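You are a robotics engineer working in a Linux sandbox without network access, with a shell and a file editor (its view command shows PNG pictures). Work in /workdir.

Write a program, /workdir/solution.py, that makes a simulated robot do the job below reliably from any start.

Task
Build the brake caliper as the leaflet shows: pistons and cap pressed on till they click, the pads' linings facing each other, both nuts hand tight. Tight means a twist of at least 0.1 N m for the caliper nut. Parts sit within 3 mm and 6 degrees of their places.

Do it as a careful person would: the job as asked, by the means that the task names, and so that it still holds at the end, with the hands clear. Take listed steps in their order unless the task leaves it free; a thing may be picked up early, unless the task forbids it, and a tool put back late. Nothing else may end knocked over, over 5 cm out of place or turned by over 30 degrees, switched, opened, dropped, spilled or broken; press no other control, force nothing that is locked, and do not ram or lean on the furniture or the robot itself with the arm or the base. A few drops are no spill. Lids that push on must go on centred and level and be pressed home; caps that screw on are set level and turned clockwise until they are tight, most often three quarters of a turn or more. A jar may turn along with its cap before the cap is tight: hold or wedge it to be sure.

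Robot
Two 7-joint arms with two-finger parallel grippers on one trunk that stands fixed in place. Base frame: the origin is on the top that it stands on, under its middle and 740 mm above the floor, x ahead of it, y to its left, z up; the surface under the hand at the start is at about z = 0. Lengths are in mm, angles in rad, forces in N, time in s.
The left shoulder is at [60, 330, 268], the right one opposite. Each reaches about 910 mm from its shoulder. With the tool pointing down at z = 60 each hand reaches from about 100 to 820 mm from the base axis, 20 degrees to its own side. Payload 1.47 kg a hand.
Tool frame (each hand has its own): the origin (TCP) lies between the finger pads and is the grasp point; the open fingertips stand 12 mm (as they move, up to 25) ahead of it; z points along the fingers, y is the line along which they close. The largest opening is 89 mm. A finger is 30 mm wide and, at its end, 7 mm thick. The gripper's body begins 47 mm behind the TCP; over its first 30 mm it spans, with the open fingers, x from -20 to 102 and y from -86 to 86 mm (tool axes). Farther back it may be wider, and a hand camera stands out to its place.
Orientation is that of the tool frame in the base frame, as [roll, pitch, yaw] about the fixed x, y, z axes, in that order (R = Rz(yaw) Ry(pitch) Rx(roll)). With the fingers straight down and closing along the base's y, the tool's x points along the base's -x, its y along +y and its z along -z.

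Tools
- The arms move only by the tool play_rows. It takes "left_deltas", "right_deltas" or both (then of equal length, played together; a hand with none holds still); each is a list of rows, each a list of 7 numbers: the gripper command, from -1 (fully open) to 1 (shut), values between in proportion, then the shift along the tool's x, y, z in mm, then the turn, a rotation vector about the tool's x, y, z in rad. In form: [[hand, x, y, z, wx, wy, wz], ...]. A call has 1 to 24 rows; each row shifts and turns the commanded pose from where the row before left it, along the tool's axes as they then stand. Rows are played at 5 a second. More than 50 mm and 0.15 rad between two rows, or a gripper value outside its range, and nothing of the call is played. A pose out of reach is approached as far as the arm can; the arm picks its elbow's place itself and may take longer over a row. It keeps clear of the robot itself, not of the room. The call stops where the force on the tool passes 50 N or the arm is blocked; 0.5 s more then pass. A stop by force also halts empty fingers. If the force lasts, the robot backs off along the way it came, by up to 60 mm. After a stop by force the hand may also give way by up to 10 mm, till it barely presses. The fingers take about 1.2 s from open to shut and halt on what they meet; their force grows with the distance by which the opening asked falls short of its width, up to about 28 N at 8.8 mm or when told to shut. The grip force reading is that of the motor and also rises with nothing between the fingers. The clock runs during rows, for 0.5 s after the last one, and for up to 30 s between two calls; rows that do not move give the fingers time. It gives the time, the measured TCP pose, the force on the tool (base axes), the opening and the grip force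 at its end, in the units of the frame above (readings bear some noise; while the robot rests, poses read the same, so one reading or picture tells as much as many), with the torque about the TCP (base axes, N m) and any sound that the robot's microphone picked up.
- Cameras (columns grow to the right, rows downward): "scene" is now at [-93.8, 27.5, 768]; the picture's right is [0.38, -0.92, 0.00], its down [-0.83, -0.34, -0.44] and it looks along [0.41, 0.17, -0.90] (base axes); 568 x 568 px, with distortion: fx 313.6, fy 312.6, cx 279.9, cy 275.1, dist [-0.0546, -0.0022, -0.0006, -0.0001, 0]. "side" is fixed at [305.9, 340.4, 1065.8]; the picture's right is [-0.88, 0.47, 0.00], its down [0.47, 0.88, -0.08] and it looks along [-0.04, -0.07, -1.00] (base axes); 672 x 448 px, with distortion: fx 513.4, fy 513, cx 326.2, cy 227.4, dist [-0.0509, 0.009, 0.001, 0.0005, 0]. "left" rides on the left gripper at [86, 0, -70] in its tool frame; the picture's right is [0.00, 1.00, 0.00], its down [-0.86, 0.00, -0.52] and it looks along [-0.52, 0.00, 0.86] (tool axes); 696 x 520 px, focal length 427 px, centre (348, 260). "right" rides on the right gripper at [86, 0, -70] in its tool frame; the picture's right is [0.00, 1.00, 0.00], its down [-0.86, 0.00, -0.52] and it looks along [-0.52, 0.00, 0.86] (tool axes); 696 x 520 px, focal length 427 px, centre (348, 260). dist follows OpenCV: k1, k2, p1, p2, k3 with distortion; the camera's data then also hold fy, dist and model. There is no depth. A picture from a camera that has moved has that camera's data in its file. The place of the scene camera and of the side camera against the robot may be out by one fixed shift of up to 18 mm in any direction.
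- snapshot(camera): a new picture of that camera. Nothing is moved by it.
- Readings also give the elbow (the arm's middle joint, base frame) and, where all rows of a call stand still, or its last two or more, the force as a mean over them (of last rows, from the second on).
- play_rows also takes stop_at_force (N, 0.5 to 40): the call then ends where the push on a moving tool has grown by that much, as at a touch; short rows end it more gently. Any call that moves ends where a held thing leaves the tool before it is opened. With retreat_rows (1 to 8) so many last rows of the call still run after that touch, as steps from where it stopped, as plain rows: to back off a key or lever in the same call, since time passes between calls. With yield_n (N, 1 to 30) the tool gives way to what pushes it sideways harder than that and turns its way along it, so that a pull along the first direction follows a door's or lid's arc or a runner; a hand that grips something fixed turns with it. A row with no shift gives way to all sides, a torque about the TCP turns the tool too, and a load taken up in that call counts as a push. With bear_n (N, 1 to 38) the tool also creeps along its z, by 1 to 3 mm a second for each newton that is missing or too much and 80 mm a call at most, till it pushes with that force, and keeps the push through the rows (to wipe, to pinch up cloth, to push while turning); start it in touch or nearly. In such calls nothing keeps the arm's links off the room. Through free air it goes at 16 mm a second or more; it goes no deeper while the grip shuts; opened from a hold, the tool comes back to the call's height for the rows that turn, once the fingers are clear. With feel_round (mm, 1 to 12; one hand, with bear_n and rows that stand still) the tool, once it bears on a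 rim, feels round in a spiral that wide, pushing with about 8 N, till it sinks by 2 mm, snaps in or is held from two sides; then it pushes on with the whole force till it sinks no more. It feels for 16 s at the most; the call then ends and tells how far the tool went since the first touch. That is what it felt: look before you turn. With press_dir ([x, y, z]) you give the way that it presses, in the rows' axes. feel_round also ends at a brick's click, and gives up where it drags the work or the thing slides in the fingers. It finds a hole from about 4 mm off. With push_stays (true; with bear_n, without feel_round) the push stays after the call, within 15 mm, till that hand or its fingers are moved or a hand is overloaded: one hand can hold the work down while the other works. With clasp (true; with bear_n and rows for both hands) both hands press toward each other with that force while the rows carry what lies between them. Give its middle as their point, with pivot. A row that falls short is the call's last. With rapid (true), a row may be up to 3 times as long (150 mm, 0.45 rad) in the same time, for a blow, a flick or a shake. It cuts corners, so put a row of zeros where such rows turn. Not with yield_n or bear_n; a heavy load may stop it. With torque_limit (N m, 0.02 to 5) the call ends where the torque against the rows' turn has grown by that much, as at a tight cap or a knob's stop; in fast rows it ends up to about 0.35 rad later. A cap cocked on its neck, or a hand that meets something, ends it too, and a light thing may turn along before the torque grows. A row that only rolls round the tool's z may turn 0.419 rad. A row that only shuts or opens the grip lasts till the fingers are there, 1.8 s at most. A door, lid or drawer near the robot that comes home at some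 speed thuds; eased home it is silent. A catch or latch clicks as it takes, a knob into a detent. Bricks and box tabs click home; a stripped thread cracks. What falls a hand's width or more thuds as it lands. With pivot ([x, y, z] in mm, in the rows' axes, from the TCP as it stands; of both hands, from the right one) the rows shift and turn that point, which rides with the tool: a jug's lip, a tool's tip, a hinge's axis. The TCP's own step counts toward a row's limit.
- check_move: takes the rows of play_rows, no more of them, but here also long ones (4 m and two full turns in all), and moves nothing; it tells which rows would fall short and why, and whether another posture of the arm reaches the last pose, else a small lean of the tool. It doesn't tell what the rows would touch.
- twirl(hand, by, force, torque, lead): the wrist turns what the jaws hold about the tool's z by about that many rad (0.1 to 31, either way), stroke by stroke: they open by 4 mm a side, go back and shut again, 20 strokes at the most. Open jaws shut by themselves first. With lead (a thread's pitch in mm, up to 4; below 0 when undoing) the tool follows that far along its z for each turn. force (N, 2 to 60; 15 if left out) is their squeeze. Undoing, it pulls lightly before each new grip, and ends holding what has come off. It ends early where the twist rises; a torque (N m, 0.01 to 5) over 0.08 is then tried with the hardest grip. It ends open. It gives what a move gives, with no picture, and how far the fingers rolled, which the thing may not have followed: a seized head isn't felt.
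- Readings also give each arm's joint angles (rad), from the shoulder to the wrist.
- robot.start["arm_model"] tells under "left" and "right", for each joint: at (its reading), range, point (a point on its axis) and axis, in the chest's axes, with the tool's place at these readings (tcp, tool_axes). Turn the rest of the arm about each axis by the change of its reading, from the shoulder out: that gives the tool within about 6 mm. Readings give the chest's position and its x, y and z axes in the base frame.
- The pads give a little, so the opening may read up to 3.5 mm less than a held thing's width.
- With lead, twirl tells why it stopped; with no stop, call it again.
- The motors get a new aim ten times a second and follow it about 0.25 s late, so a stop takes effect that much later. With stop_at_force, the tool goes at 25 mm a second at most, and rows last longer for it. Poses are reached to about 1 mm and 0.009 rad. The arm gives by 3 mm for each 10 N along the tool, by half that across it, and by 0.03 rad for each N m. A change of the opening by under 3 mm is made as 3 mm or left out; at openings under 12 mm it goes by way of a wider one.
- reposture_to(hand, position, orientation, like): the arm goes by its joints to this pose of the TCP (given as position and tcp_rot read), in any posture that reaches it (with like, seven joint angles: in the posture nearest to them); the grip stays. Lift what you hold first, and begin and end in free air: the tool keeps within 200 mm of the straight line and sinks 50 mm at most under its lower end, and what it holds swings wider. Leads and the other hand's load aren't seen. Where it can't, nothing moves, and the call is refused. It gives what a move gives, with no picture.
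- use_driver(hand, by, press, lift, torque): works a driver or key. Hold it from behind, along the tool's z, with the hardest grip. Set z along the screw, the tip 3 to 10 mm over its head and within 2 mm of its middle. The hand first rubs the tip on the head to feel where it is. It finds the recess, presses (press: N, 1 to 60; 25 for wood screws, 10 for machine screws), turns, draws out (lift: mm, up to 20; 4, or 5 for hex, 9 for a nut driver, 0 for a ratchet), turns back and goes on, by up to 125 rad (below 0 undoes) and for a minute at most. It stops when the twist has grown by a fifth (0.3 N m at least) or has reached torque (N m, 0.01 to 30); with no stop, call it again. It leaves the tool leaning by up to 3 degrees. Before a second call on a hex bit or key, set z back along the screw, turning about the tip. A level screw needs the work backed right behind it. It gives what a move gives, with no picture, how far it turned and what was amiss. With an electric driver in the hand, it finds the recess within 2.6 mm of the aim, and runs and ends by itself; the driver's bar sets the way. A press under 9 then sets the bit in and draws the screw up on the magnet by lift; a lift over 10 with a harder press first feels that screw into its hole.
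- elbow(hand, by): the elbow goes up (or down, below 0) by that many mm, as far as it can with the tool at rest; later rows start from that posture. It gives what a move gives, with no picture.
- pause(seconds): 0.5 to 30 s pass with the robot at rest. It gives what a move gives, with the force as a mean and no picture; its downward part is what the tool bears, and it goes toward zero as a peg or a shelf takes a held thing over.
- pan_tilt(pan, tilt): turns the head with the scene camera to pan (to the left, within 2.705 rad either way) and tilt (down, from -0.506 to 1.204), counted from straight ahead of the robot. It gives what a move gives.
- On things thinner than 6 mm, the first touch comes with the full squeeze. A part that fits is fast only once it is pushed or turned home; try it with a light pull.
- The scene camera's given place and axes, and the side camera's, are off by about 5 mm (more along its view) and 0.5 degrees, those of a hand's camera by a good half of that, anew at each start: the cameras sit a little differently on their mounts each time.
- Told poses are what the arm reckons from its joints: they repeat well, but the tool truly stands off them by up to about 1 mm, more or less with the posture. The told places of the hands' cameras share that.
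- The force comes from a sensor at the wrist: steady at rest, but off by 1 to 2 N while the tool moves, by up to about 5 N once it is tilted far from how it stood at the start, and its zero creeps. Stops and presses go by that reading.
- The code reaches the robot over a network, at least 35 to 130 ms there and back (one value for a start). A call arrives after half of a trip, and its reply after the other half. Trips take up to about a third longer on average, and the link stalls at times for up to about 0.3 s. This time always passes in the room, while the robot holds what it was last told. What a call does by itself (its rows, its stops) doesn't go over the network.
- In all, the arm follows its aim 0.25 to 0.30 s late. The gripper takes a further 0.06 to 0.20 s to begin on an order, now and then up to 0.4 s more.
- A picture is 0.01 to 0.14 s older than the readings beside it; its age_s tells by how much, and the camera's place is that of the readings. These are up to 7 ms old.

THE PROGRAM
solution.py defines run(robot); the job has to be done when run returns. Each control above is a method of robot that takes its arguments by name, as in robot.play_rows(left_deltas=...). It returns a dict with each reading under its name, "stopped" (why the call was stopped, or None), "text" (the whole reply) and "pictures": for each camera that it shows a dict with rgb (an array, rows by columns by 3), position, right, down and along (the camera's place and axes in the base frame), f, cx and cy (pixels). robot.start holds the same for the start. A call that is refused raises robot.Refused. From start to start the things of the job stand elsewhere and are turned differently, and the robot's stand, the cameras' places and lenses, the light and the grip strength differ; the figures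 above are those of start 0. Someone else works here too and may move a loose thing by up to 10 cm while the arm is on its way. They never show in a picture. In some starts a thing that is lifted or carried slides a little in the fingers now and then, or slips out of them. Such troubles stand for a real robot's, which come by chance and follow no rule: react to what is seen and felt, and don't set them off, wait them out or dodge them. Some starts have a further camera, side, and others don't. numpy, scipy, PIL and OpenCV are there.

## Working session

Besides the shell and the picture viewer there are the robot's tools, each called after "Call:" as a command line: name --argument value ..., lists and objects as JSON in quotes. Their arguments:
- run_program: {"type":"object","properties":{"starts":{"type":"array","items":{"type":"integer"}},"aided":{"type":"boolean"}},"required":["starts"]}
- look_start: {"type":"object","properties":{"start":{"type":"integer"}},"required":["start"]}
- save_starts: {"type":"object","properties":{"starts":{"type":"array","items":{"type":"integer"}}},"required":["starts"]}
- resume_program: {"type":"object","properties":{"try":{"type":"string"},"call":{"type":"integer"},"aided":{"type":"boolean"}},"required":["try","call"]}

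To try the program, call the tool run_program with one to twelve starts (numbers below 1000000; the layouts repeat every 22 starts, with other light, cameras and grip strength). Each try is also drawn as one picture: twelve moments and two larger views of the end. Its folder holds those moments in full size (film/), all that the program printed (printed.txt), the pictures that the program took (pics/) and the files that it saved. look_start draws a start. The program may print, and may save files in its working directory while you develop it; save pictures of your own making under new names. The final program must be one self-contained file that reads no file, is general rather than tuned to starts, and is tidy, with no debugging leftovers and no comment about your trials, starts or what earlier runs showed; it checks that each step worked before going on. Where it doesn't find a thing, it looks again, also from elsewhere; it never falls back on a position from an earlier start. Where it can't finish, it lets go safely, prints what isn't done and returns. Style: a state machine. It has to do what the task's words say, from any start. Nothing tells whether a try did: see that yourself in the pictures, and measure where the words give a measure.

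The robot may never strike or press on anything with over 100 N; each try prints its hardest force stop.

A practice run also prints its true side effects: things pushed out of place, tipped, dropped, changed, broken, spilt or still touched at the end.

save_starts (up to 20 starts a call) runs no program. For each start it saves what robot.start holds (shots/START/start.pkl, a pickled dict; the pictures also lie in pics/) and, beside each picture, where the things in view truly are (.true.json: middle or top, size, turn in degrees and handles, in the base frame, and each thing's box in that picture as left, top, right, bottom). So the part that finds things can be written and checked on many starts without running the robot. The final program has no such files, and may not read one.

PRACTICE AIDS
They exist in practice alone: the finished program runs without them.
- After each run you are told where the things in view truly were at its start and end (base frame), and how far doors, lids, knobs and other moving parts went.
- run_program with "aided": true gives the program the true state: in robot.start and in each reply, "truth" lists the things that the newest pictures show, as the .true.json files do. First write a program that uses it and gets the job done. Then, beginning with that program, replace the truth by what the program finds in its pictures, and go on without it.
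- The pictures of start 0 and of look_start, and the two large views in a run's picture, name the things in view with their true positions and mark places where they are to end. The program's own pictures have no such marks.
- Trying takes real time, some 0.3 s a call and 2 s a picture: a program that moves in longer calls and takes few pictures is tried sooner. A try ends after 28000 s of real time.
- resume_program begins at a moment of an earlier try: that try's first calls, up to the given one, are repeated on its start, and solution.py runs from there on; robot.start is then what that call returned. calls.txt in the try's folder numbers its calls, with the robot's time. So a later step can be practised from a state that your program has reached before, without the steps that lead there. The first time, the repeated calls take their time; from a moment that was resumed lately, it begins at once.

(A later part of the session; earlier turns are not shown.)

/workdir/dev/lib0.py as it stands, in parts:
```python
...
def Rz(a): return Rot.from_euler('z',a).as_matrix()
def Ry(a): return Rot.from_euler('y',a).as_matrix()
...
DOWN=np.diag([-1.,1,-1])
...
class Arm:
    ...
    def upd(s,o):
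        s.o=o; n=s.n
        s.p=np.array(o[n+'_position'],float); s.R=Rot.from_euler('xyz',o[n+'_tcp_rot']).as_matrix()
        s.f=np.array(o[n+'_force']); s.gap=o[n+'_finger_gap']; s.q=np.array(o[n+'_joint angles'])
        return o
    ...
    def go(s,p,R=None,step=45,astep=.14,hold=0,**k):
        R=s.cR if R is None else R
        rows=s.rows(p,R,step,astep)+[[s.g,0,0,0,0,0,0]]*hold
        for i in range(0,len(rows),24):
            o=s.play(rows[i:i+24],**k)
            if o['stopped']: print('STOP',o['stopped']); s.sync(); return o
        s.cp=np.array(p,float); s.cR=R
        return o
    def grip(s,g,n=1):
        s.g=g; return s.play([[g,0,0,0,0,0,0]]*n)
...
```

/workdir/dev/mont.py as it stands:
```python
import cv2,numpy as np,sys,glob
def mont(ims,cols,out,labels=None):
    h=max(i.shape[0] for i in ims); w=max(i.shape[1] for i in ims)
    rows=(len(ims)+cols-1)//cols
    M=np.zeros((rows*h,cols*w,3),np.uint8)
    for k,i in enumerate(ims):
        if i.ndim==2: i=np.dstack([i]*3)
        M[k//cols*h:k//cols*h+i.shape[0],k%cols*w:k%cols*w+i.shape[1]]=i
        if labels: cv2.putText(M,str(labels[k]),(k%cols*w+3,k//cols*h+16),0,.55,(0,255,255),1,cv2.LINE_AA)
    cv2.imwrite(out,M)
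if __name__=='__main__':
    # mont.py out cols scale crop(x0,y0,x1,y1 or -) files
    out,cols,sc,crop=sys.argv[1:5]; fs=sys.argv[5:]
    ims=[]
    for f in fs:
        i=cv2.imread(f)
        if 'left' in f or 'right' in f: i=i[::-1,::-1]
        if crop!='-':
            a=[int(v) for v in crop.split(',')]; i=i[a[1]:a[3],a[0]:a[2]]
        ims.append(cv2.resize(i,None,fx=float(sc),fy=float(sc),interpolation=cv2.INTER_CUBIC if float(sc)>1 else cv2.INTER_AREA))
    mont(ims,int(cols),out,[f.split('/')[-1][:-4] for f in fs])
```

```bash
cd /workdir; cat >> dev/lib0.py <<'E'
LOG=open('log.txt','w')
def log(*a):
    with np.printoptions(precision=3,suppress=True,linewidth=200): print(*a,file=LOG,flush=True)
SH=[]
def shot(A,tag,cam=None):
    o=A.r.pause(seconds=0.5); A.upd(o)
    cam=cam or A.n
    c=A.r.snapshot(camera=cam)['pictures'][cam]
    SH.append(dict(tag=tag,cam=cam,pic={k:c[k] for k in c},o={k:v for k,v in o.items() if k not in('pictures','text')}))
    log(len(SH)-1,tag,cam,A.p,A.cp,A.q)
def dump(): pickle.dump(SH,open('shots.pkl','wb'))
def look(A,t,d,yaw,pitch,tag=''):
    R=Rz(yaw)@Ry(pitch)@DOWN
    al=R@np.array([-.519,0,.855])
    c=np.array(t)-al*d
    A.cam(c,R); shot(A,tag)
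E
cat dev/lib0.py > solution.py; cat >> solution.py <<'E'
def run(robot):
    R=Arm(robot,'right'); L=Arm(robot,'left')
    t0=time.time()
    L.go([380,450,300]); R.go([330,-100,300])
    for y,p in ((0,0),(-0.8,0),(-1.6,0),(-1.6,-.4),(-2.4,0),(-2.4,.5),(-3.1,0)):
        look(R,[314,103,85],185,y,p,'body')
    R.go([300,-50,200])
    for y,p in ((-3.1,0),(-3.1,-.45),(-4,0),(-4.6,0),(-4.6,.5)):
        look(R,[274,-29,15],125,y,p,'nut')
    R.go([330,-150,170])
    for y,p in ((-4.6,0),(-3.1,0),(-1.6,0),(-1.6,-.45)):
        look(R,[237,-196,35],190,y,p,'half')
    for y,p in ((-1.6,0),(-1.6,-.45),(-1,0),(-.4,.4)):
        look(R,[412,-197,15],125,y,p,'cap')
    for y,p in ((-.4,0),(-1.6,0)):
        look(R,[321,-220,15],135,y,p,'nut2')
    R.go([330,-200,200]); R.go([350,-250,300],DOWN)
    for y,p in ((0,0),(-0.8,0),(-1.6,0),(-1.6,-.4)):
        look(L,[275,410,20],150,y,p,'piston')
    L.go(L.cp+[0,0,60])
    for y,p in ((-1.6,0),(-2.4,0),(-3.1,0),(-3.1,-.45)):
        look(L,[275,270,35],150,y,p,'pin')
    L.go(L.cp+[0,0,150])
    for y,p in ((-3.1,0),(-2.4,0),(-1.6,0),(-1.6,-.4),(-.8,0),(-.8,.5),(0,0)):
        look(L,[314,103,85],185,y,p,'body')
    # the right gripper seen by the left camera
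    L.go([330,330,330],Rz(-1.57)@DOWN)
    R.go([330,-150,230],DOWN)
    L.cam([330,130,250],Rz(-1.5708)@Ry(-1.025)@DOWN)
    for g in (-1,0,1):
        R.grip(g); shot(L,'grip_a')
    R.go([330,-150,230],Rz(-1.5708)@DOWN)
    for g in (1,.5,0,-.5,-1):
        R.grip(g); shot(L,'grip_b'); shot(R,'own')
    L.cam([330,130,480],Rz(-1.5708)@Ry(-1.025)@DOWN); shot(L,'arm')
    L.cam([400,130,330],Rz(-2.1)@Ry(-1.025)@DOWN); shot(L,'arm')
    for pan,tilt in ((-1,1.0),(1,1.0)):
        robot.pan_tilt(pan=pan,tilt=tilt); shot(L,'arm','scene')
    shot(L,'arm','side')
    dump(); log(time.time()-t0)
E
```

```text
(no output)
```

Call:
run_program --starts '[14]' --aided true

```text
start 14: the program ran to its end; ended at 178 s after 171 calls; force stops 0; side effects: none; picture: runs/006_start14/film.png
truly, at the start (base frame, mm): caliper body middle [314.0, 103.0, 60.0], turned -12.0 degrees; pad pin middle [275.0, 290.0, 32.0], turned -90.0 degrees; brake pad middle [371.0, 390.0, 23.0], turned -90.0 degrees; pad pin middle [275.0, 250.0, 32.0], turned -90.0 degrees; brake pad middle [371.0, 280.0, 23.0], turned 90.0 degrees; outer caliper half middle [237.0, -196.0, 27.0], turned 143.0 degrees; brake piston middle [275.0, 410.0, 20.0], turned -90.0 degrees; caliper nut middle [321.0, -220.0, 10.0], turned -88.0 degrees; brake piston middle [275.0, 347.0, 20.0], turned -90.0 degrees; caliper nut middle [274.0, -29.0, 15.0], turned 147.0 degrees; bleed nipple cap middle [412.0, -197.0, 16.0], turned 72.0 degrees; orange t-shirt middle [567.0, -147.0, 44.0], its own corners (two of the hem, then the upper outer ends) [[473.0, -156.0, 4.0], [577.0, -128.0, 2.0], [486.0, -276.0, 12.0], [498.0, -88.0, 1.0]], the middle of its top edge [677.0, -180.0, 5.0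], 12% lying open; brake caliper leaflet middle [555.0, 216.0, 133.0], turned -91.0 degrees; caliper parts board middle [325.0, -116.0, 9.0], turned -91.0 degrees; brake pad board middle [325.0, 335.0, 12.0], turned -90.0 degrees
truly, at the end (base frame, mm): caliper body middle [314.0, 103.0, 60.0], turned -12.0 degrees; pad pin middle [275.0, 290.0, 32.0], turned -90.0 degrees; brake pad middle [371.0, 390.0, 23.0], turned -90.0 degrees; pad pin middle [275.0, 250.0, 32.0], turned -90.0 degrees; brake pad middle [371.0, 280.0, 23.0], turned 90.0 degrees; outer caliper half middle [237.0, -196.0, 27.0], turned 143.0 degrees; brake piston middle [275.0, 410.0, 20.0], turned -90.0 degrees; caliper nut middle [321.0, -220.0, 10.0], turned -88.0 degrees; brake piston middle [275.0, 347.0, 20.0], turned -90.0 degrees; caliper nut middle [274.0, -29.0, 15.0], turned 147.0 degrees; bleed nipple cap middle [412.0, -197.0, 16.0], turned 72.0 degrees; caliper parts board middle [325.0, -116.0, 9.0], turned -91.0 degrees; orange t-shirt middle [567.0, -147.0, 44.0], its own corners (two of the hem, then the upper outer ends) [[473.0, -156.0, 4.0], [577.0, -128.0, 2.0], [486.0, -277.0, 12.0], [498.0, -88.0, 1.0]], the middle of its top edge [677.0, -180.0, 5.0], 12% lying open; brake caliper leaflet middle [555.0, 216.0, 133.0], turned -91.0 degrees
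STOP stopped in row 11 (right hand): the arm was blocked (forearm on something outside); the commanded pose is now the measured one
STOP stopped in row 5 (right hand): the arm was blocked (forearm on something outside); the commanded pose is now the measured one
```

```bash
cd /workdir; ls runs/006*; awk '{print $1,$2,$3}' runs/006*/log.txt | tr '\n' ';'
```

```text
calls.txt
film
film.png
log.txt
pics
printed.txt
shots.pkl
solution.py
0 body right;1 body right;2 body right;3 body right;4 body right;5 body right;6 body right;7 nut right;8 nut right;9 nut right;10 nut right;11 nut right;12 half right;13 half right;14 half right;15 half right;16 cap right;17 cap right;18 cap right;19 cap right;20 nut2 right;21 nut2 right;22 piston left;23 piston left;24 piston left;25 piston left;26 pin left;27 pin left;28 pin left;29 pin left;30 body left;31 body left;32 body left;33 body left;34 body left;35 body left;36 body left;37 grip_a left;38 grip_a left;39 grip_a left;40 grip_b left;41 own right;42 grip_b left;43 own right;44 grip_b left;45 own right;46 grip_b left;47 own right;48 grip_b left;49 own right;50 arm left;51 arm left;52 arm scene;53 arm scene;54 arm side;224.21475553512573  ;
```

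```bash
cd /workdir; sed -n '17,22p' runs/006*/log.txt; cat > /tmp/a.py <<'E'
import pickle,cv2,numpy as np,sys
sys.path.insert(0,'dev'); from mont import mont
S=pickle.load(open('runs/006_start14/shots.pkl','rb'))
ims=[];lb=[]
for i in (7,8,9,11,15,16,17,18,20,21,22,25,28,29):
    a=S[i]['pic']['rgb'][::-1,::-1,::-1]; h=50 if S[i]['tag'] in('nut','cap','nut2','half') else 100
    ims.append(cv2.resize(a[260-h:260+h,348-h:348+h],(280,280),interpolation=cv2.INTER_CUBIC)); lb.append(i)
mont(ims,5,'v/a.png',lb)
ids=(37,39,40,48,41,50)
mont([cv2.resize(np.clip(S[i]['pic']['rgb'][::-1,::-1,::-1]**.7*5.3,0,255).astype(np.uint8)[:,100:600],None,fx=1,fy=1) for i in ids],3,'v/b.png',ids)
E
python3 /tmp/a.py
```

```text
16 cap right [ 410.7 -218.5   51.5] [ 411.383 -218.116   51.875] [ 1.131  0.03  -0.817  2.613  0.042  0.511 -1.267]
17 cap right [ 411.2 -200.5   57.3] [ 411.913 -199.981   57.393] [ 1.326  0.244 -0.789  2.389 -0.279  0.845 -0.798]
18 cap right [ 423.1 -215.7   51.7] [ 423.414 -214.776   51.875] [ 1.052  0.07  -0.735  2.573  0.096  0.515 -1.908]
19 cap right [ 442.5 -210.8   40.6] [ 443.148 -210.169   40.738] [ 0.749  0.394 -0.576  2.171  0.497  1.049 -2.911]
20 nut2 right [ 334.9 -227.1   60.3] [ 335.677 -226.205   60.425] [ 0.84  -0.281 -0.543  2.859 -0.283  0.541 -2.187]
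21 nut2 right [ 320.  -236.7   60.5] [ 320.535 -235.928   60.425] [ 0.6   -0.326 -0.3    2.92  -0.188  0.539 -1.063]
```

View /workdir/v/a.png

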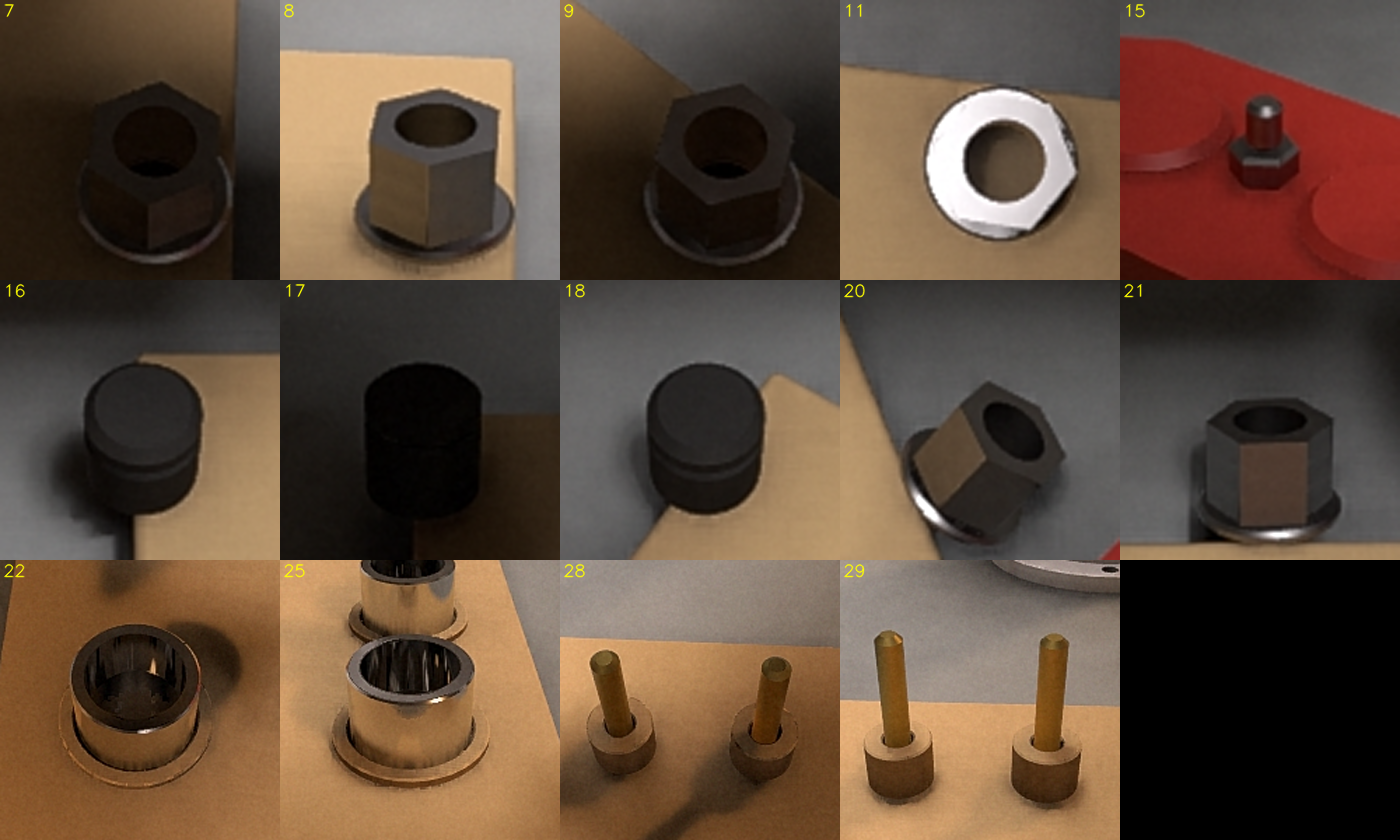

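View /workdir/v/b.png

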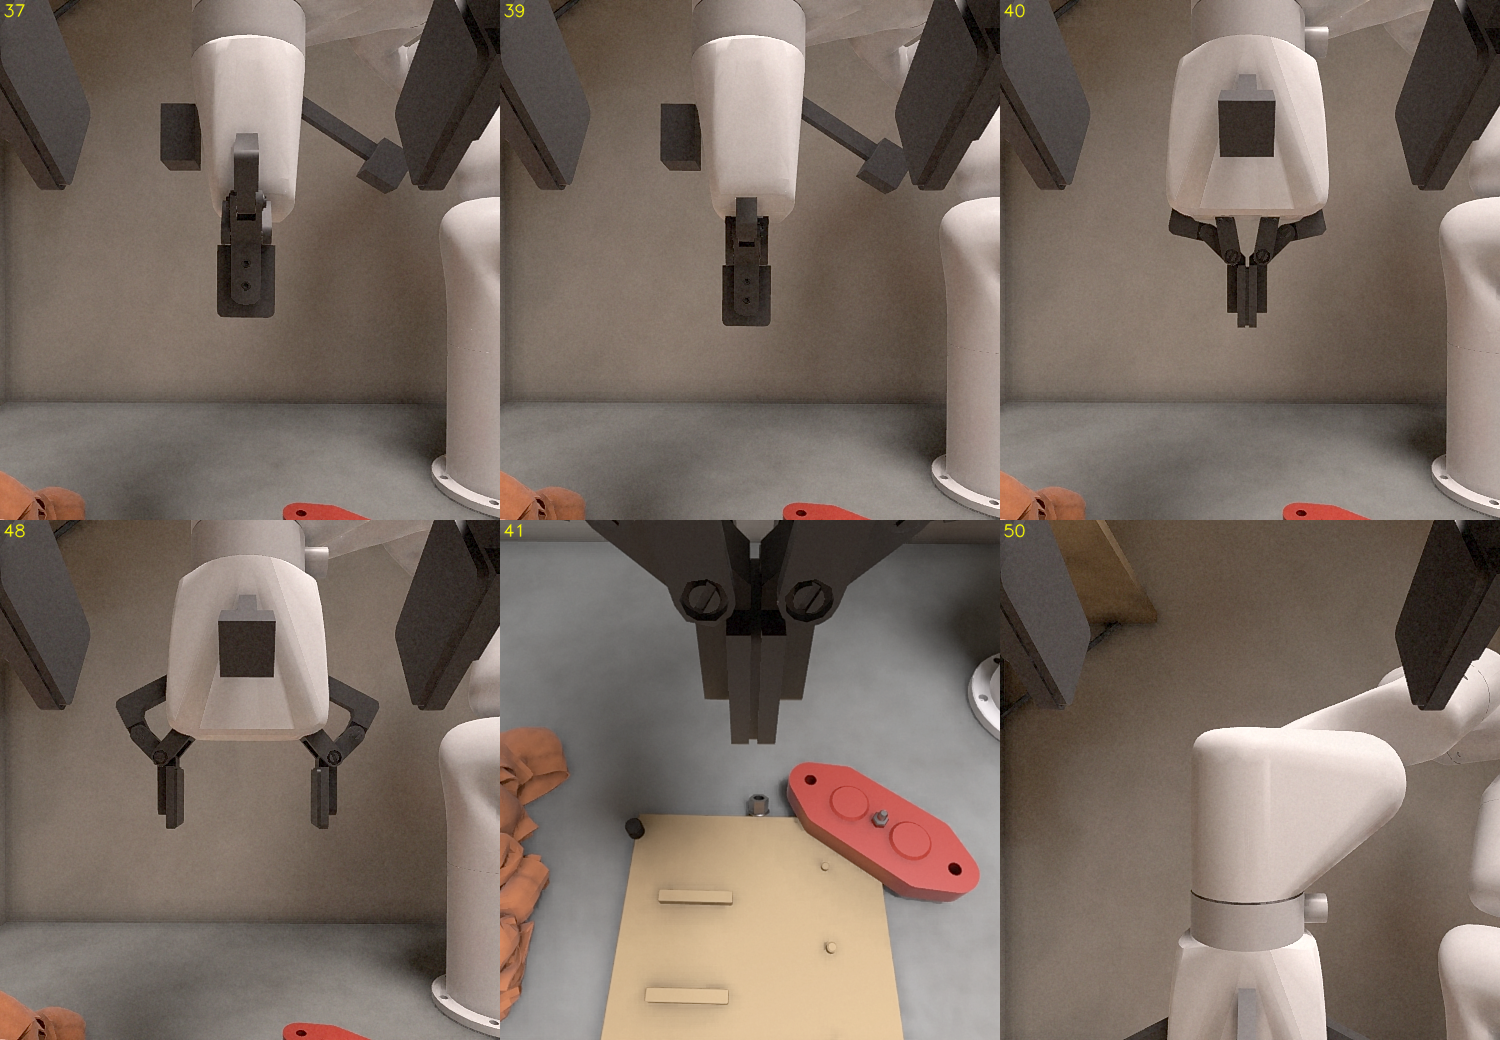

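```bash
cd /workdir; cat > dev/ba.py <<'E'
import pickle,cv2,numpy as np,sys,itertools
from scipy.spatial.transform import Rotation as Rot
from scipy.optimize import least_squares
np.set_printoptions(precision=2,suppress=True,linewidth=200)
def T(R,p):
    M=np.eye(4);M[:3,:3]=R;M[:3,3]=p;return M
def camT(c):
    return T(Rot.from_matrix(np.array([c['right'],c['down'],c['along']]).T).as_matrix(),c['position'])
def tcpT(o,h): return T(Rot.from_euler('xyz',o[h+'_tcp_rot']).as_matrix(),o[h+'_position'])
def fk(m,q):
    M=T(np.eye(3),[0,0,268])
    for a,p,d in zip(m['axis'],m['point'],np.array(q)-m['at']):
        a=np.array(a);a/=np.linalg.norm(a)
        R=Rot.from_rotvec(a*d).as_matrix(); M=M@T(R,p-R@p)
    return M@T(Rot.from_matrix(np.array(m['tool_axes']).T).as_matrix(),m['tcp'])
a=np.arcsin(.517)
M0=T(np.array([[0,1,0],[-np.cos(a),0,-np.sin(a)],[-np.sin(a),0,np.cos(a)]]).T,[86,0,-70])
if __name__=='__main__':
  S=pickle.load(open('runs/006_start14/shots.pkl','rb'))
  st=pickle.load(open('shots/14/start.pkl','rb'))
  for h in ('right','left'):
    V=[s for s in S if s['cam']==h and s['tag'] in('body',)]
    E=[]
    for s in S:
        if s['cam']!=h: continue
        t=tcpT(s['o'],h); d=np.linalg.inv(t@M0)@camT(s['pic']); e=np.linalg.inv(t)@fk(st['arm_model'][h],s['o'][h+'_joint angles'])
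        E.append(np.r_[d[:3,3],1000*Rot.from_matrix(d[:3,:3]).as_rotvec(),e[:3,3],1000*Rot.from_matrix(e[:3,:3]).as_rotvec()])
    print(np.mean(E,0),'\n',np.std(E,0))
    sift=cv2.SIFT_create(contrastThreshold=0.012)
    m=np.full((520,696),255,np.uint8); m[310:,:220]=0; m[310:,480:]=0
    F=[sift.detectAndCompute(cv2.cvtColor(s['pic']['rgb'],cv2.COLOR_RGB2GRAY),m) for s in V]
    P=[]
    for i,j in itertools.combinations(range(len(V)),2):
        for x,y in cv2.BFMatcher().knnMatch(F[i][1],F[j][1],k=2):
            if x.distance<.75*y.distance: P.append((i,j,*F[i][0][x.queryIdx].pt,*F[j][0][x.trainIdx].pt))
    P=np.array(P)
    for name,Ts in (('tcp',[tcpT(s['o'],h) for s in V]),('cam',[camT(s['pic'])@np.linalg.inv(M0) for s in V])):
        Ts=np.array(Ts)
        def res(x):
            M=T(Rot.from_rotvec(x[3:]/1000).as_matrix()@M0[:3,:3],M0[:3,3]+x[:3])
            C=Ts@M; A=C[P[:,0].astype(int)];B=C[P[:,1].astype(int)]
            r=lambda C,uv:np.einsum('nij,nj->ni',C[:,:3,:3],np.c_[(uv-[347.75,259.75])/427,np.ones(len(uv))])
            ra,rb=r(A,P[:,2:4]),r(B,P[:,4:6]); n=np.cross(B[:,:3,3]-A[:,:3,3],ra); n/=np.linalg.norm(n,axis=1)[:,None]
            return (n*rb).sum(1)*427
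        x=np.zeros(6)
        for fs in (10,3,1,.5): x=least_squares(res,x,loss='cauchy',f_scale=fs).x
        r=res(x); print(h,name,x,len(r),(abs(r)<1.5).sum(),np.median(abs(r[abs(r)<2])))
E
python3 dev/ba.py
```

```text
[ 0.94 -0.5   0.18 -0.01  0.51 -0.34  0.02  0.05 -0.04 -0.11  0.08  0.21] 
 [0.22 0.13 0.11 0.62 0.56 0.74 0.27 0.28 0.33 0.91 0.9  1.08]
right tcp [  57.59    2.62 -107.16    4.56    5.87    2.78] 701 180 0.4328533272148969
right cam [ 27.39   1.34 -55.21   4.6    4.3    3.26] 701 179 0.36871392167616934
[-0.88  0.43  1.14 -0.41  0.75  0.07  0.17  0.12 -0.05 -0.42 -0.08 -0.94] 
 [0.15 0.23 0.11 0.69 0.67 0.7  0.29 0.27 0.31 1.53 0.81 1.41]
left tcp [ -23.54  -12.03    8.06    0.59    9.38 -150.72] 533 66 0.5525839528336044
left cam [  -9.08  -15.09  -22.05   -2.87    7.19 -159.27] 533 71 0.5463889350744018
```

```bash
cd /workdir; mkdir -p dev/src
cat > dev/src/a_geom.py <<'E'
import itertools
from dataclasses import dataclass, field

import cv2
import numpy as np
from scipy.spatial import ConvexHull
from scipy.spatial.transform import Rotation

# --------------------------------------------------------------------------- geometry

X, Y, Z = np.eye(3)
PI = np.pi


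def frame(rotation=None, position=(0, 0, 0)):
    pose = np.eye(4)
    if rotation is not None:
        pose[:3, :3] = rotation
    pose[:3, 3] = position
    return pose


def shift(x=0.0, y=0.0, z=0.0):
    return frame(position=(x, y, z))


def turn(vector):
    return frame(cv2.Rodrigues(np.asarray(vector, float))[0])


def rotvec(pose):
    return Rotation.from_matrix(pose[..., :3, :3]).as_rotvec()


def inverse(pose):
    return frame(pose[:3, :3].T, -pose[:3, :3].T @ pose[:3, 3])


def apply(pose, points):
    return np.asarray(points, float) @ pose[:3, :3].T + pose[:3, 3]


def nudged(pose, step):
    """The pose shifted by step[:3] and turned about its origin by step[3:], in its parent's axes."""
    return frame(turn(step[3:])[:3, :3] @ pose[:3, :3], pose[:3, 3] + step[:3])


def difference(pose, reference):
    """The step that nudges the reference onto the pose."""
    return np.r_[pose[:3, 3] - reference[:3, 3], rotvec(pose[:3, :3] @ reference[:3, :3].T)]


def norm(vectors):
    return np.linalg.norm(vectors, axis=-1)


def unit(vectors):
    vectors = np.asarray(vectors, float)
    return vectors / np.maximum(norm(vectors), 1e-9)[..., None]


def angle_between(a, b):
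    return float(np.arctan2(norm(np.cross(a, b)), np.dot(a, b)))


def aligning(a, b):
    """The smallest turn that takes direction a to direction b."""
    axis = np.cross(a, b)
    if norm(axis) < 1e-9:
        axis = np.cross(a, X if abs(a[0]) < 0.9 else Y)
    return turn(unit(axis) * angle_between(a, b))


def heading(vector):
    return float(np.arctan2(vector[1], vector[0]))


def circle(radius, centre=(0, 0), corners=48):
    angles = np.arange(corners) * 2 * PI / corners
    return np.c_[np.cos(angles), np.sin(angles)] * radius + centre


def hull(*point_sets):
    points = np.vstack(point_sets).astype(float)
    return points[ConvexHull(points).vertices]


def rectangle(x0, x1, y0, y1, rounding=0.0):
    corners = itertools.product((x0 + rounding, x1 - rounding), (y0 + rounding, y1 - rounding))
    return hull(*[circle(rounding, corner, 24) for corner in corners])


class Layer:
    """A convex outline with round holes, drawn out from z0 to z1.

    `edges` names what shows in a picture: t(op rim), b(ottom rim), s(ides).
    """

    CELL = 0.25
    BORDER = 12.0

    def __init__(self, outline, z0, z1, holes=(), edges="tbs"):
        self.outline, self.z0, self.z1, self.holes, self.edges = outline, z0, z1, holes, edges
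        self.cell = max(self.CELL, np.ptp(outline, axis=0).max() / 600)
        self.corner = outline.min(0) - self.BORDER
        columns, rows = np.ceil((outline.max(0) + self.BORDER - self.corner) / self.cell).astype(int)
        mask = np.zeros((rows, columns), np.uint8)
        for contour, value in [(outline, 1)] + [(hole, 0) for hole in holes]:
            cv2.fillPoly(mask, [np.round((contour - self.corner) / self.cell * 16).astype(np.int32)], value, shift=4)
        outside, inside = (cv2.distanceTransform(m, cv2.DIST_L2, 5) for m in (1 - mask, mask))
        self.map = (outside - inside) * self.cell

    def distance(self, points):
        cells = (points[..., :2] - self.corner) / self.cell
        kept = np.clip(cells, 0, np.array(self.map.shape[::-1]) - 1)
        index = (kept + 0.5).astype(int)
        across = self.map[index[..., 1], index[..., 0]] + norm(cells - kept) * self.cell
        along = np.maximum(self.z0 - points[..., 2], points[..., 2] - self.z1)
        return np.where((across > 0) & (along > 0), np.hypot(across, along), np.maximum(across, along))

    def edge_samples(self, spacing):
        """Rows of point, tangent and the normals of the two faces that meet there."""
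        rows = []
        for contour in [self.outline] + [hole[::-1] for hole in self.holes]:
            sides = np.roll(contour, -1, 0) - contour
            tangents = np.c_[unit(sides), np.zeros(len(sides))]
            normals = np.cross(tangents, Z)
            ends = np.cumsum(norm(sides))
            count = max(16, int(ends[-1] / spacing))
            for at in (np.arange(count) + 0.5) * ends[-1] / count:
                i = np.searchsorted(ends, at)
                point = contour[i] + sides[i] - tangents[i, :2] * (ends[i] - at)
                for letter, z, face in (("t", self.z1, Z), ("b", self.z0, -Z)):
                    if letter in self.edges:
                        rows.append([[*point, z], tangents[i], normals[i], face])
            if contour is self.outline and "s" in self.edges:
                count = int((self.z1 - self.z0) / spacing)
                for i, k in itertools.product(range(len(contour)), range(count)):
                    z = self.z0 + (k + 0.5) * (self.z1 - self.z0) / count
                    rows.append([[*contour[i], z], Z, normals[i], normals[i - 1]])
        return np.array(rows).reshape(-1, 4, 3)


class Shape:
    """A solid made of layers; `lines` are layers whose rims show as thin bright lines on it."""

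    RAY_STEPS = np.array([0.8, 1.5, 2.5, 4, 6, 8.5, 11.5, 15, 19, 24, 30, 37, 45, 55, 70])

    def __init__(self, layers, spacing=2.0, lines=()):
        self.layers = layers
        corners = np.vstack([np.c_[layer.outline, np.full(len(layer.outline), z)]
                             for layer in layers for z in (layer.z0, layer.z1)])
        self.corners = corners[ConvexHull(corners).vertices]
        self.centre = (corners.min(0) + corners.max(0)) / 2
        self.radius = norm(corners - self.centre).max()
        samples = [layer.edge_samples(spacing) for layer in [*layers, *lines]]
        self.is_line = np.concatenate([np.full(len(s), i >= len(layers)) for i, s in enumerate(samples)])
        self.points, self.tangents, self.face_a, self.face_b = np.vstack(samples).transpose(1, 0, 2)
        self.is_crease = (self.face_a * self.face_b).sum(1) < 0.7

    def distance(self, points):
        return np.min([layer.distance(points) for layer in self.layers], axis=0)

    def hides(self, points, eye):
        """Which points lie behind the solid as seen from the eye (all in its own frame)."""
        along = points[:, None] + unit(eye - points)[:, None] * self.RAY_STEPS[:, None]
        return (self.distance(along) < -0.3).any(1)

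    def visible(self, eye, outline_only=False):
        """Indices of the edge samples that show from the eye."""
        sight = eye - self.points
        front_a, front_b = (sight * self.face_a).sum(1) > 0, (sight * self.face_b).sum(1) > 0
        shown = front_a != front_b
        if not outline_only:
            shown |= self.is_crease & front_a
        index = np.flatnonzero(shown)
        return index[~self.hides(self.points[index], eye)]
E
cat > dev/src/c_vision.py <<'E'


# --------------------------------------------------------------------------- pictures

class View:
    """A picture with its camera; `blind` marks the pixels that show the robot's own fingers."""

    def __init__(self, picture, pose):
        self.rgb, self.pose = picture["rgb"], pose
        self.focal = np.array([picture["f"], picture.get("fy", picture["f"])])
        self.middle = np.array([picture["cx"], picture["cy"]]) - 0.5
        self.warp = picture.get("dist", (0, 0))[:2]
        self.size = np.array(self.rgb.shape[1::-1])
        self.blind = np.zeros(self.rgb.shape[:2], np.uint8)
        self.tone = np.log(cv2.GaussianBlur(self.rgb.astype(np.float32), (0, 0), 0.7) + 25)
        self._directions = None

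    @property
    def eye(self):
        return self.pose[:3, 3]

    def project(self, points):
        local = (points - self.eye) @ self.pose[:3, :3]
        flat = local[..., :2] / np.maximum(local[..., 2:], 1.0)
        square = np.minimum((flat ** 2).sum(-1, keepdims=True), 3.0)
        return flat * (1 + self.warp[0] * square + self.warp[1] * square ** 2) * self.focal + self.middle

    def on_plane(self, pixels, z):
        seen = flat = (np.asarray(pixels, float) - self.middle) / self.focal
        for _ in range(5):
            square = (flat ** 2).sum(-1, keepdims=True)
            flat = seen / (1 + self.warp[0] * square + self.warp[1] * square ** 2)
        rays = flat @ self.pose[:3, :2].T + self.pose[:3, 2]
        return self.eye + rays * (z - self.eye[2]) / np.minimum(rays[..., 2:], -0.05)

    def shows(self, pixels, border=3):
        inside = ((pixels > border) & (pixels < self.size - 1 - border)).all(-1)
        index = np.clip(pixels, 0, self.size - 1).astype(int)
        return inside & (self.blind[index[..., 1], index[..., 0]] == 0)

    def scale_at(self, point):
        """Pixels to the millimetre."""
        return self.focal[0] / max((point - self.eye) @ self.pose[:3, 2], 1.0)

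    @property
    def directions(self):
        """For each pixel the doubled angle of its edge's normal as a complex number, 0 where it is flat."""
        if self._directions is None:
            gx, gy = (cv2.Sobel(self.tone, cv2.CV_32F, dx, 1 - dx, scale=1 / 8) for dx in (1, 0))
            power = (gx * gx + gy * gy).sum(2)
            floor = max(8 * np.median(power), 3e-4)
            self._directions = ((gx * gx - gy * gy).sum(2) + 2j * (gx * gy).sum(2)) / (power + floor)
            self._directions[self.blind > 0] = 0
        return self._directions


def sample(image, pixels):
    grid = np.asarray(pixels, np.float32).reshape(len(pixels), -1, 2)
    values = cv2.remap(image, grid, None, cv2.INTER_LINEAR, borderMode=cv2.BORDER_REPLICATE)
    return values.reshape(*np.shape(pixels)[:-1], -1)


def drawn_edges(view, shape, pose, others=(), outline_only=False):
    """The edge samples of a shape that a view should show: indices, pixels and normals in the picture."""
    index = shape.visible(apply(inverse(pose), view.eye), outline_only)
    for other, other_pose in others:
        into = inverse(other_pose)
        index = index[~other.hides(apply(into @ pose, shape.points[index]), apply(into, view.eye))]
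    pixels = view.project(apply(pose, shape.points[index]))
    along = view.project(apply(pose, shape.points[index] + shape.tangents[index])) - pixels
    kept = norm(along) > 0.3 * view.scale_at(apply(pose, shape.centre))
    return index[kept], pixels[kept], unit(along[kept]) @ [[0, 1], [-1, 0]]


def measured_edges(view, shape, pose, reach, others=(), outline_only=False):
    """Follows each drawn edge sample up to `reach` pixels to the edge in the picture.

    Gives the samples' points, the pixels found, the normals and how clear each edge is (0 to 1).
    """
    index, pixels, normals = drawn_edges(view, shape, pose, others, outline_only)
    kept = view.shows(pixels)
    index, pixels, normals = index[kept], pixels[kept], normals[kept]
    if len(index) == 0:
        return np.zeros((0, 3)), pixels, normals, np.zeros(0)
    offsets = np.arange(-np.ceil(reach) - 2, np.ceil(reach) + 2.1, 0.5)
    line = pixels[:, None] + normals[:, None] * offsets[:, None]
    sideways = (normals @ [[0, 1], [-1, 0]])[:, None]
    profile = np.mean([sample(view.tone, line + sideways * k) for k in (-1, 0, 1)], axis=0)
    step = norm(profile[:, 4:-2] - profile[:, 2:-4])
    ridge = (profile[:, 3:-3] - np.maximum(profile[:, :-6], profile[:, 6:]))[..., 1:].sum(2)
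    strength = np.where(shape.is_line[index, None], ridge, step)
    before, here, after = strength[:, :-2], strength[:, 1:-1], strength[:, 2:]
    offsets = offsets[4:-4]
    clarity = np.maximum(here, 0) / (np.maximum(here, 0) + 0.06) * ((here >= before) & (here > after))
    best = np.arange(len(index)), (clarity * np.exp(-0.7 * (offsets / reach) ** 2)).argmax(1)
    fine = 0.25 * (after[best] - before[best]) / np.maximum(2 * here[best] - before[best] - after[best], 1e-6)
    found = pixels + normals * (offsets[best[1]] + np.clip(fine, -0.25, 0.25))[:, None]
    return shape.points[index], found, normals, clarity[best]


def fit(views, shape, pose, slack, reaches=(6, 4, 2.5, 1.5), others=(), outline_only=False):
    """Moves a pose till the shape's edges lie on those in the views.

    `slack` tells how far each of the six coordinates may be out.
    """
    start, stiffness = pose, 1 / np.square(slack)
    for reach in reaches:
        edges = [measured_edges(view, shape, pose, reach, others, outline_only) for view in views]
        for _ in range(4):
            matrix, pull = np.diag(stiffness), -stiffness * difference(pose, start)
            for view, (points, found, normals, clarity) in zip(views, edges):
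                world = apply(pose, points)
                pixels = view.project(world)
                miss = ((found - pixels) * normals).sum(1)
                slope = np.stack([((view.project(world + 0.1 * axis) - pixels) * normals).sum(1) * 10
                                  for axis in (X, Y, Z)], 1)
                jacobian = np.c_[slope, np.cross(world - pose[:3, 3], slope)]
                weight = clarity ** 2 / (1 + (miss / (0.4 * reach)) ** 2) ** 2
                matrix += (jacobian.T * weight) @ jacobian
                pull += (jacobian.T * weight) @ miss
            pose = nudged(pose, np.linalg.solve(matrix, pull))
    return pose


def likeness(view, shape, pose, others=(), outline_only=False):
    """How well the picture's edges run along the shape's (1 at best), and what share of them is in view."""
    index, pixels, normals = drawn_edges(view, shape, pose, others, outline_only)
    kept = view.shows(pixels)
    if kept.sum() < 8:
        return 0.0, 0.0
    pixels, normals = pixels[kept], normals[kept]
    near = np.round(pixels[:, None] + normals[:, None] * np.array([[-0.8], [0], [0.8]])).astype(int)
    expected = (normals @ [1, -1j]) ** 2
    return float((view.directions[near[..., 1], near[..., 0]] * expected[:, None]).real.max(1).mean()), kept.mean()


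def slide(view, shape, pose, radius, others=(), outline_only=False):
    """Slides the shape's drawn edges up to `radius` pixels over the picture: the best score and its shift."""
    _, pixels, normals = drawn_edges(view, shape, pose, others, outline_only)
    if len(pixels) < 8:
        return 0.0, np.zeros(2)
    radius = int(radius)
    pixels = np.round(np.clip(pixels, -view.size, 2 * view.size)).astype(int)
    low, high = pixels.min(0), pixels.max(0) + 1
    pattern = np.zeros((high - low)[::-1], np.complex64)
    np.add.at(pattern, (pixels[:, 1] - low[1], pixels[:, 0] - low[0]), (normals @ [1, 1j]) ** 2 / len(pixels))
    planes = [a.view(np.float32).reshape(*a.shape, 2) for a in (view.directions, pattern)]
    cut = np.float32([[1, 0, radius - low[0]], [0, 1, radius - low[1]]])
    window = cv2.warpAffine(planes[0], cut, tuple(high - low + 2 * radius), flags=cv2.INTER_NEAREST)
    _, score, _, where = cv2.minMaxLoc(cv2.matchTemplate(window, planes[1], cv2.TM_CCORR))
    return score, np.array(where, float) - radius


def search(view, shape, poses, radius, others=()):
    """Slides each pose up to `radius` mm level with the table: (score, pose) pairs, the best first."""
    results = []
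    for pose in poses:
        centre = apply(pose, shape.points.mean(0))
        score, offset = slide(view, shape, pose, radius * view.scale_at(centre), others)
        results.append((score, shift(*(view.on_plane(view.project(centre) + offset, centre[2]) - centre)) @ pose))
    return sorted(results, key=lambda result: -result[0])
E
cat > dev/common.py <<'E'
import glob,os,sys,pickle
D=os.path.dirname(os.path.abspath(__file__)); sys.path.insert(0,D)
for _f in sorted(glob.glob(D+'/src/*.py')): exec(compile(open(_f).read(),_f,'exec'))
from mont import mont
np.set_printoptions(precision=2,suppress=True,linewidth=200)
def camT(c): return frame(Rotation.from_matrix(np.array([c['right'],c['down'],c['along']]).T).as_matrix(),c['position'])
def tcpT(o,h): return frame(Rotation.from_euler('xyz',o[h+'_tcp_rot']).as_matrix(),o[h+'_position'])
_a=np.arcsin(.517)
M0=frame(np.array([[0,1,0],[-np.cos(_a),0,-np.sin(_a)],[-np.sin(_a),0,np.cos(_a)]]).T,[86,0,-70])
def overlay(view,items,size=400,pad=10,flip=True,gamma=1,oo=False,box=None):
    px=[drawn_edges(view,s,p,outline_only=oo)[1] for s,p in items]; al=np.vstack(px)
    lo,hi=(al.min(0)-pad,al.max(0)+pad) if box is None else (np.array(box[:2]),np.array(box[2:])); k=size/(hi-lo).max()
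    A=np.float32([[k,0,-lo[0]*k],[0,k,-lo[1]*k]])
    im=cv2.warpAffine(np.ascontiguousarray(view.rgb[:,:,::-1]),A,tuple(np.ceil((hi-lo)*k).astype(int)),flags=cv2.INTER_CUBIC)
    if gamma!=1: im=(255*(im/255.)**gamma).astype(np.uint8)
    for i,p in enumerate(px):
        for q in (p-lo)*k: cv2.circle(im,tuple(np.round(q*16).astype(int)),10,[(0,255,0),(255,255,0),(255,0,255)][i%3],-1,cv2.LINE_AA,4)
    return np.ascontiguousarray(im[::-1,::-1]) if flip else im
E
cat > dev/geo_body.py <<'E'
from common import *
from scipy.optimize import least_squares
def body(g):
    sx,er,cx,cy,tx,zd,zt,bx,by,br,px,py,pr,sr,zs,zb=g
    out=hull(circle(er,(sx,0)),circle(er,(-sx,0)),rectangle(-cx,cx,-cy,cy))
    L=[Layer(rectangle(-85,85,-55,55),0,zb,edges='t'),Layer(out,22,zd,[circle(pr,(s*px,py)) for s in(1,-1)],edges='t')]
    up=out[(out[:,1]>0)&(out[:,0]>0)]; up=up[np.argsort(up[:,0])]; ty=np.interp(tx,up[:,0],up[:,1])
    for s in (1,-1):
        L+=[Layer(hull(circle(er,(s*sx,0)),[[s*tx,ty],[s*tx,-ty]]),zd,zt,edges='t'),Layer(circle(sr,(s*sx,0)),zt,zs-1,edges='s'),Layer(circle(sr-1,(s*sx,0)),zs-1,zs,edges='t')]
    return Shape(L,2.,[Layer(circle(br,(s*bx,by)),zd,zd,edges='t') for s in (1,-1)])
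g=np.array([58,15,36,28,41,56,80,18,-6,16.7,25,20,3.75,4,120,10.])
if __name__=='__main__':
    S=pickle.load(open('runs/006_start14/shots.pkl','rb'))
    B=body(g); ims=[]
    for i in (0,2,3,5):
        v=View(S[i]['pic'],camT(S[i]['pic'])); p=shift(314,103)@turn(Z*np.radians(-12))
        r=search(v,B,[p,p@turn(Z*PI)],10); print([x[0] for x in r],r[0][1][:3,3])
        p=fit([v],B,r[0][1],[5,5,3,.005,.005,.05]); print(p[:3,3],rotvec(p))
        ims.append(overlay(v,[(B,p)],700))
    mont(ims,2,'v/a.png')
E
python3 dev/geo_body.py
```

```text
[0.7011648416519165, 0.5271726846694946] [312.48 103.    -0.  ]
[313.25 103.    -2.48] [ 0.01 -0.01 -0.21]
[0.611548125743866, 0.4761781096458435] [314.91 104.5   -0.  ]
[315.01 104.52  -2.19] [ 0.   -0.01 -0.21]
[0.5115000009536743, 0.3878795802593231] [314.94 105.89  -0.  ]
[314.33 107.5    0.14] [ 0.01 -0.   -0.21]
[0.6712929606437683, 0.5047509074211121] [315.9  104.15  -0.  ]
[316.66 104.13  -1.09] [-0.01  0.   -0.21]
```

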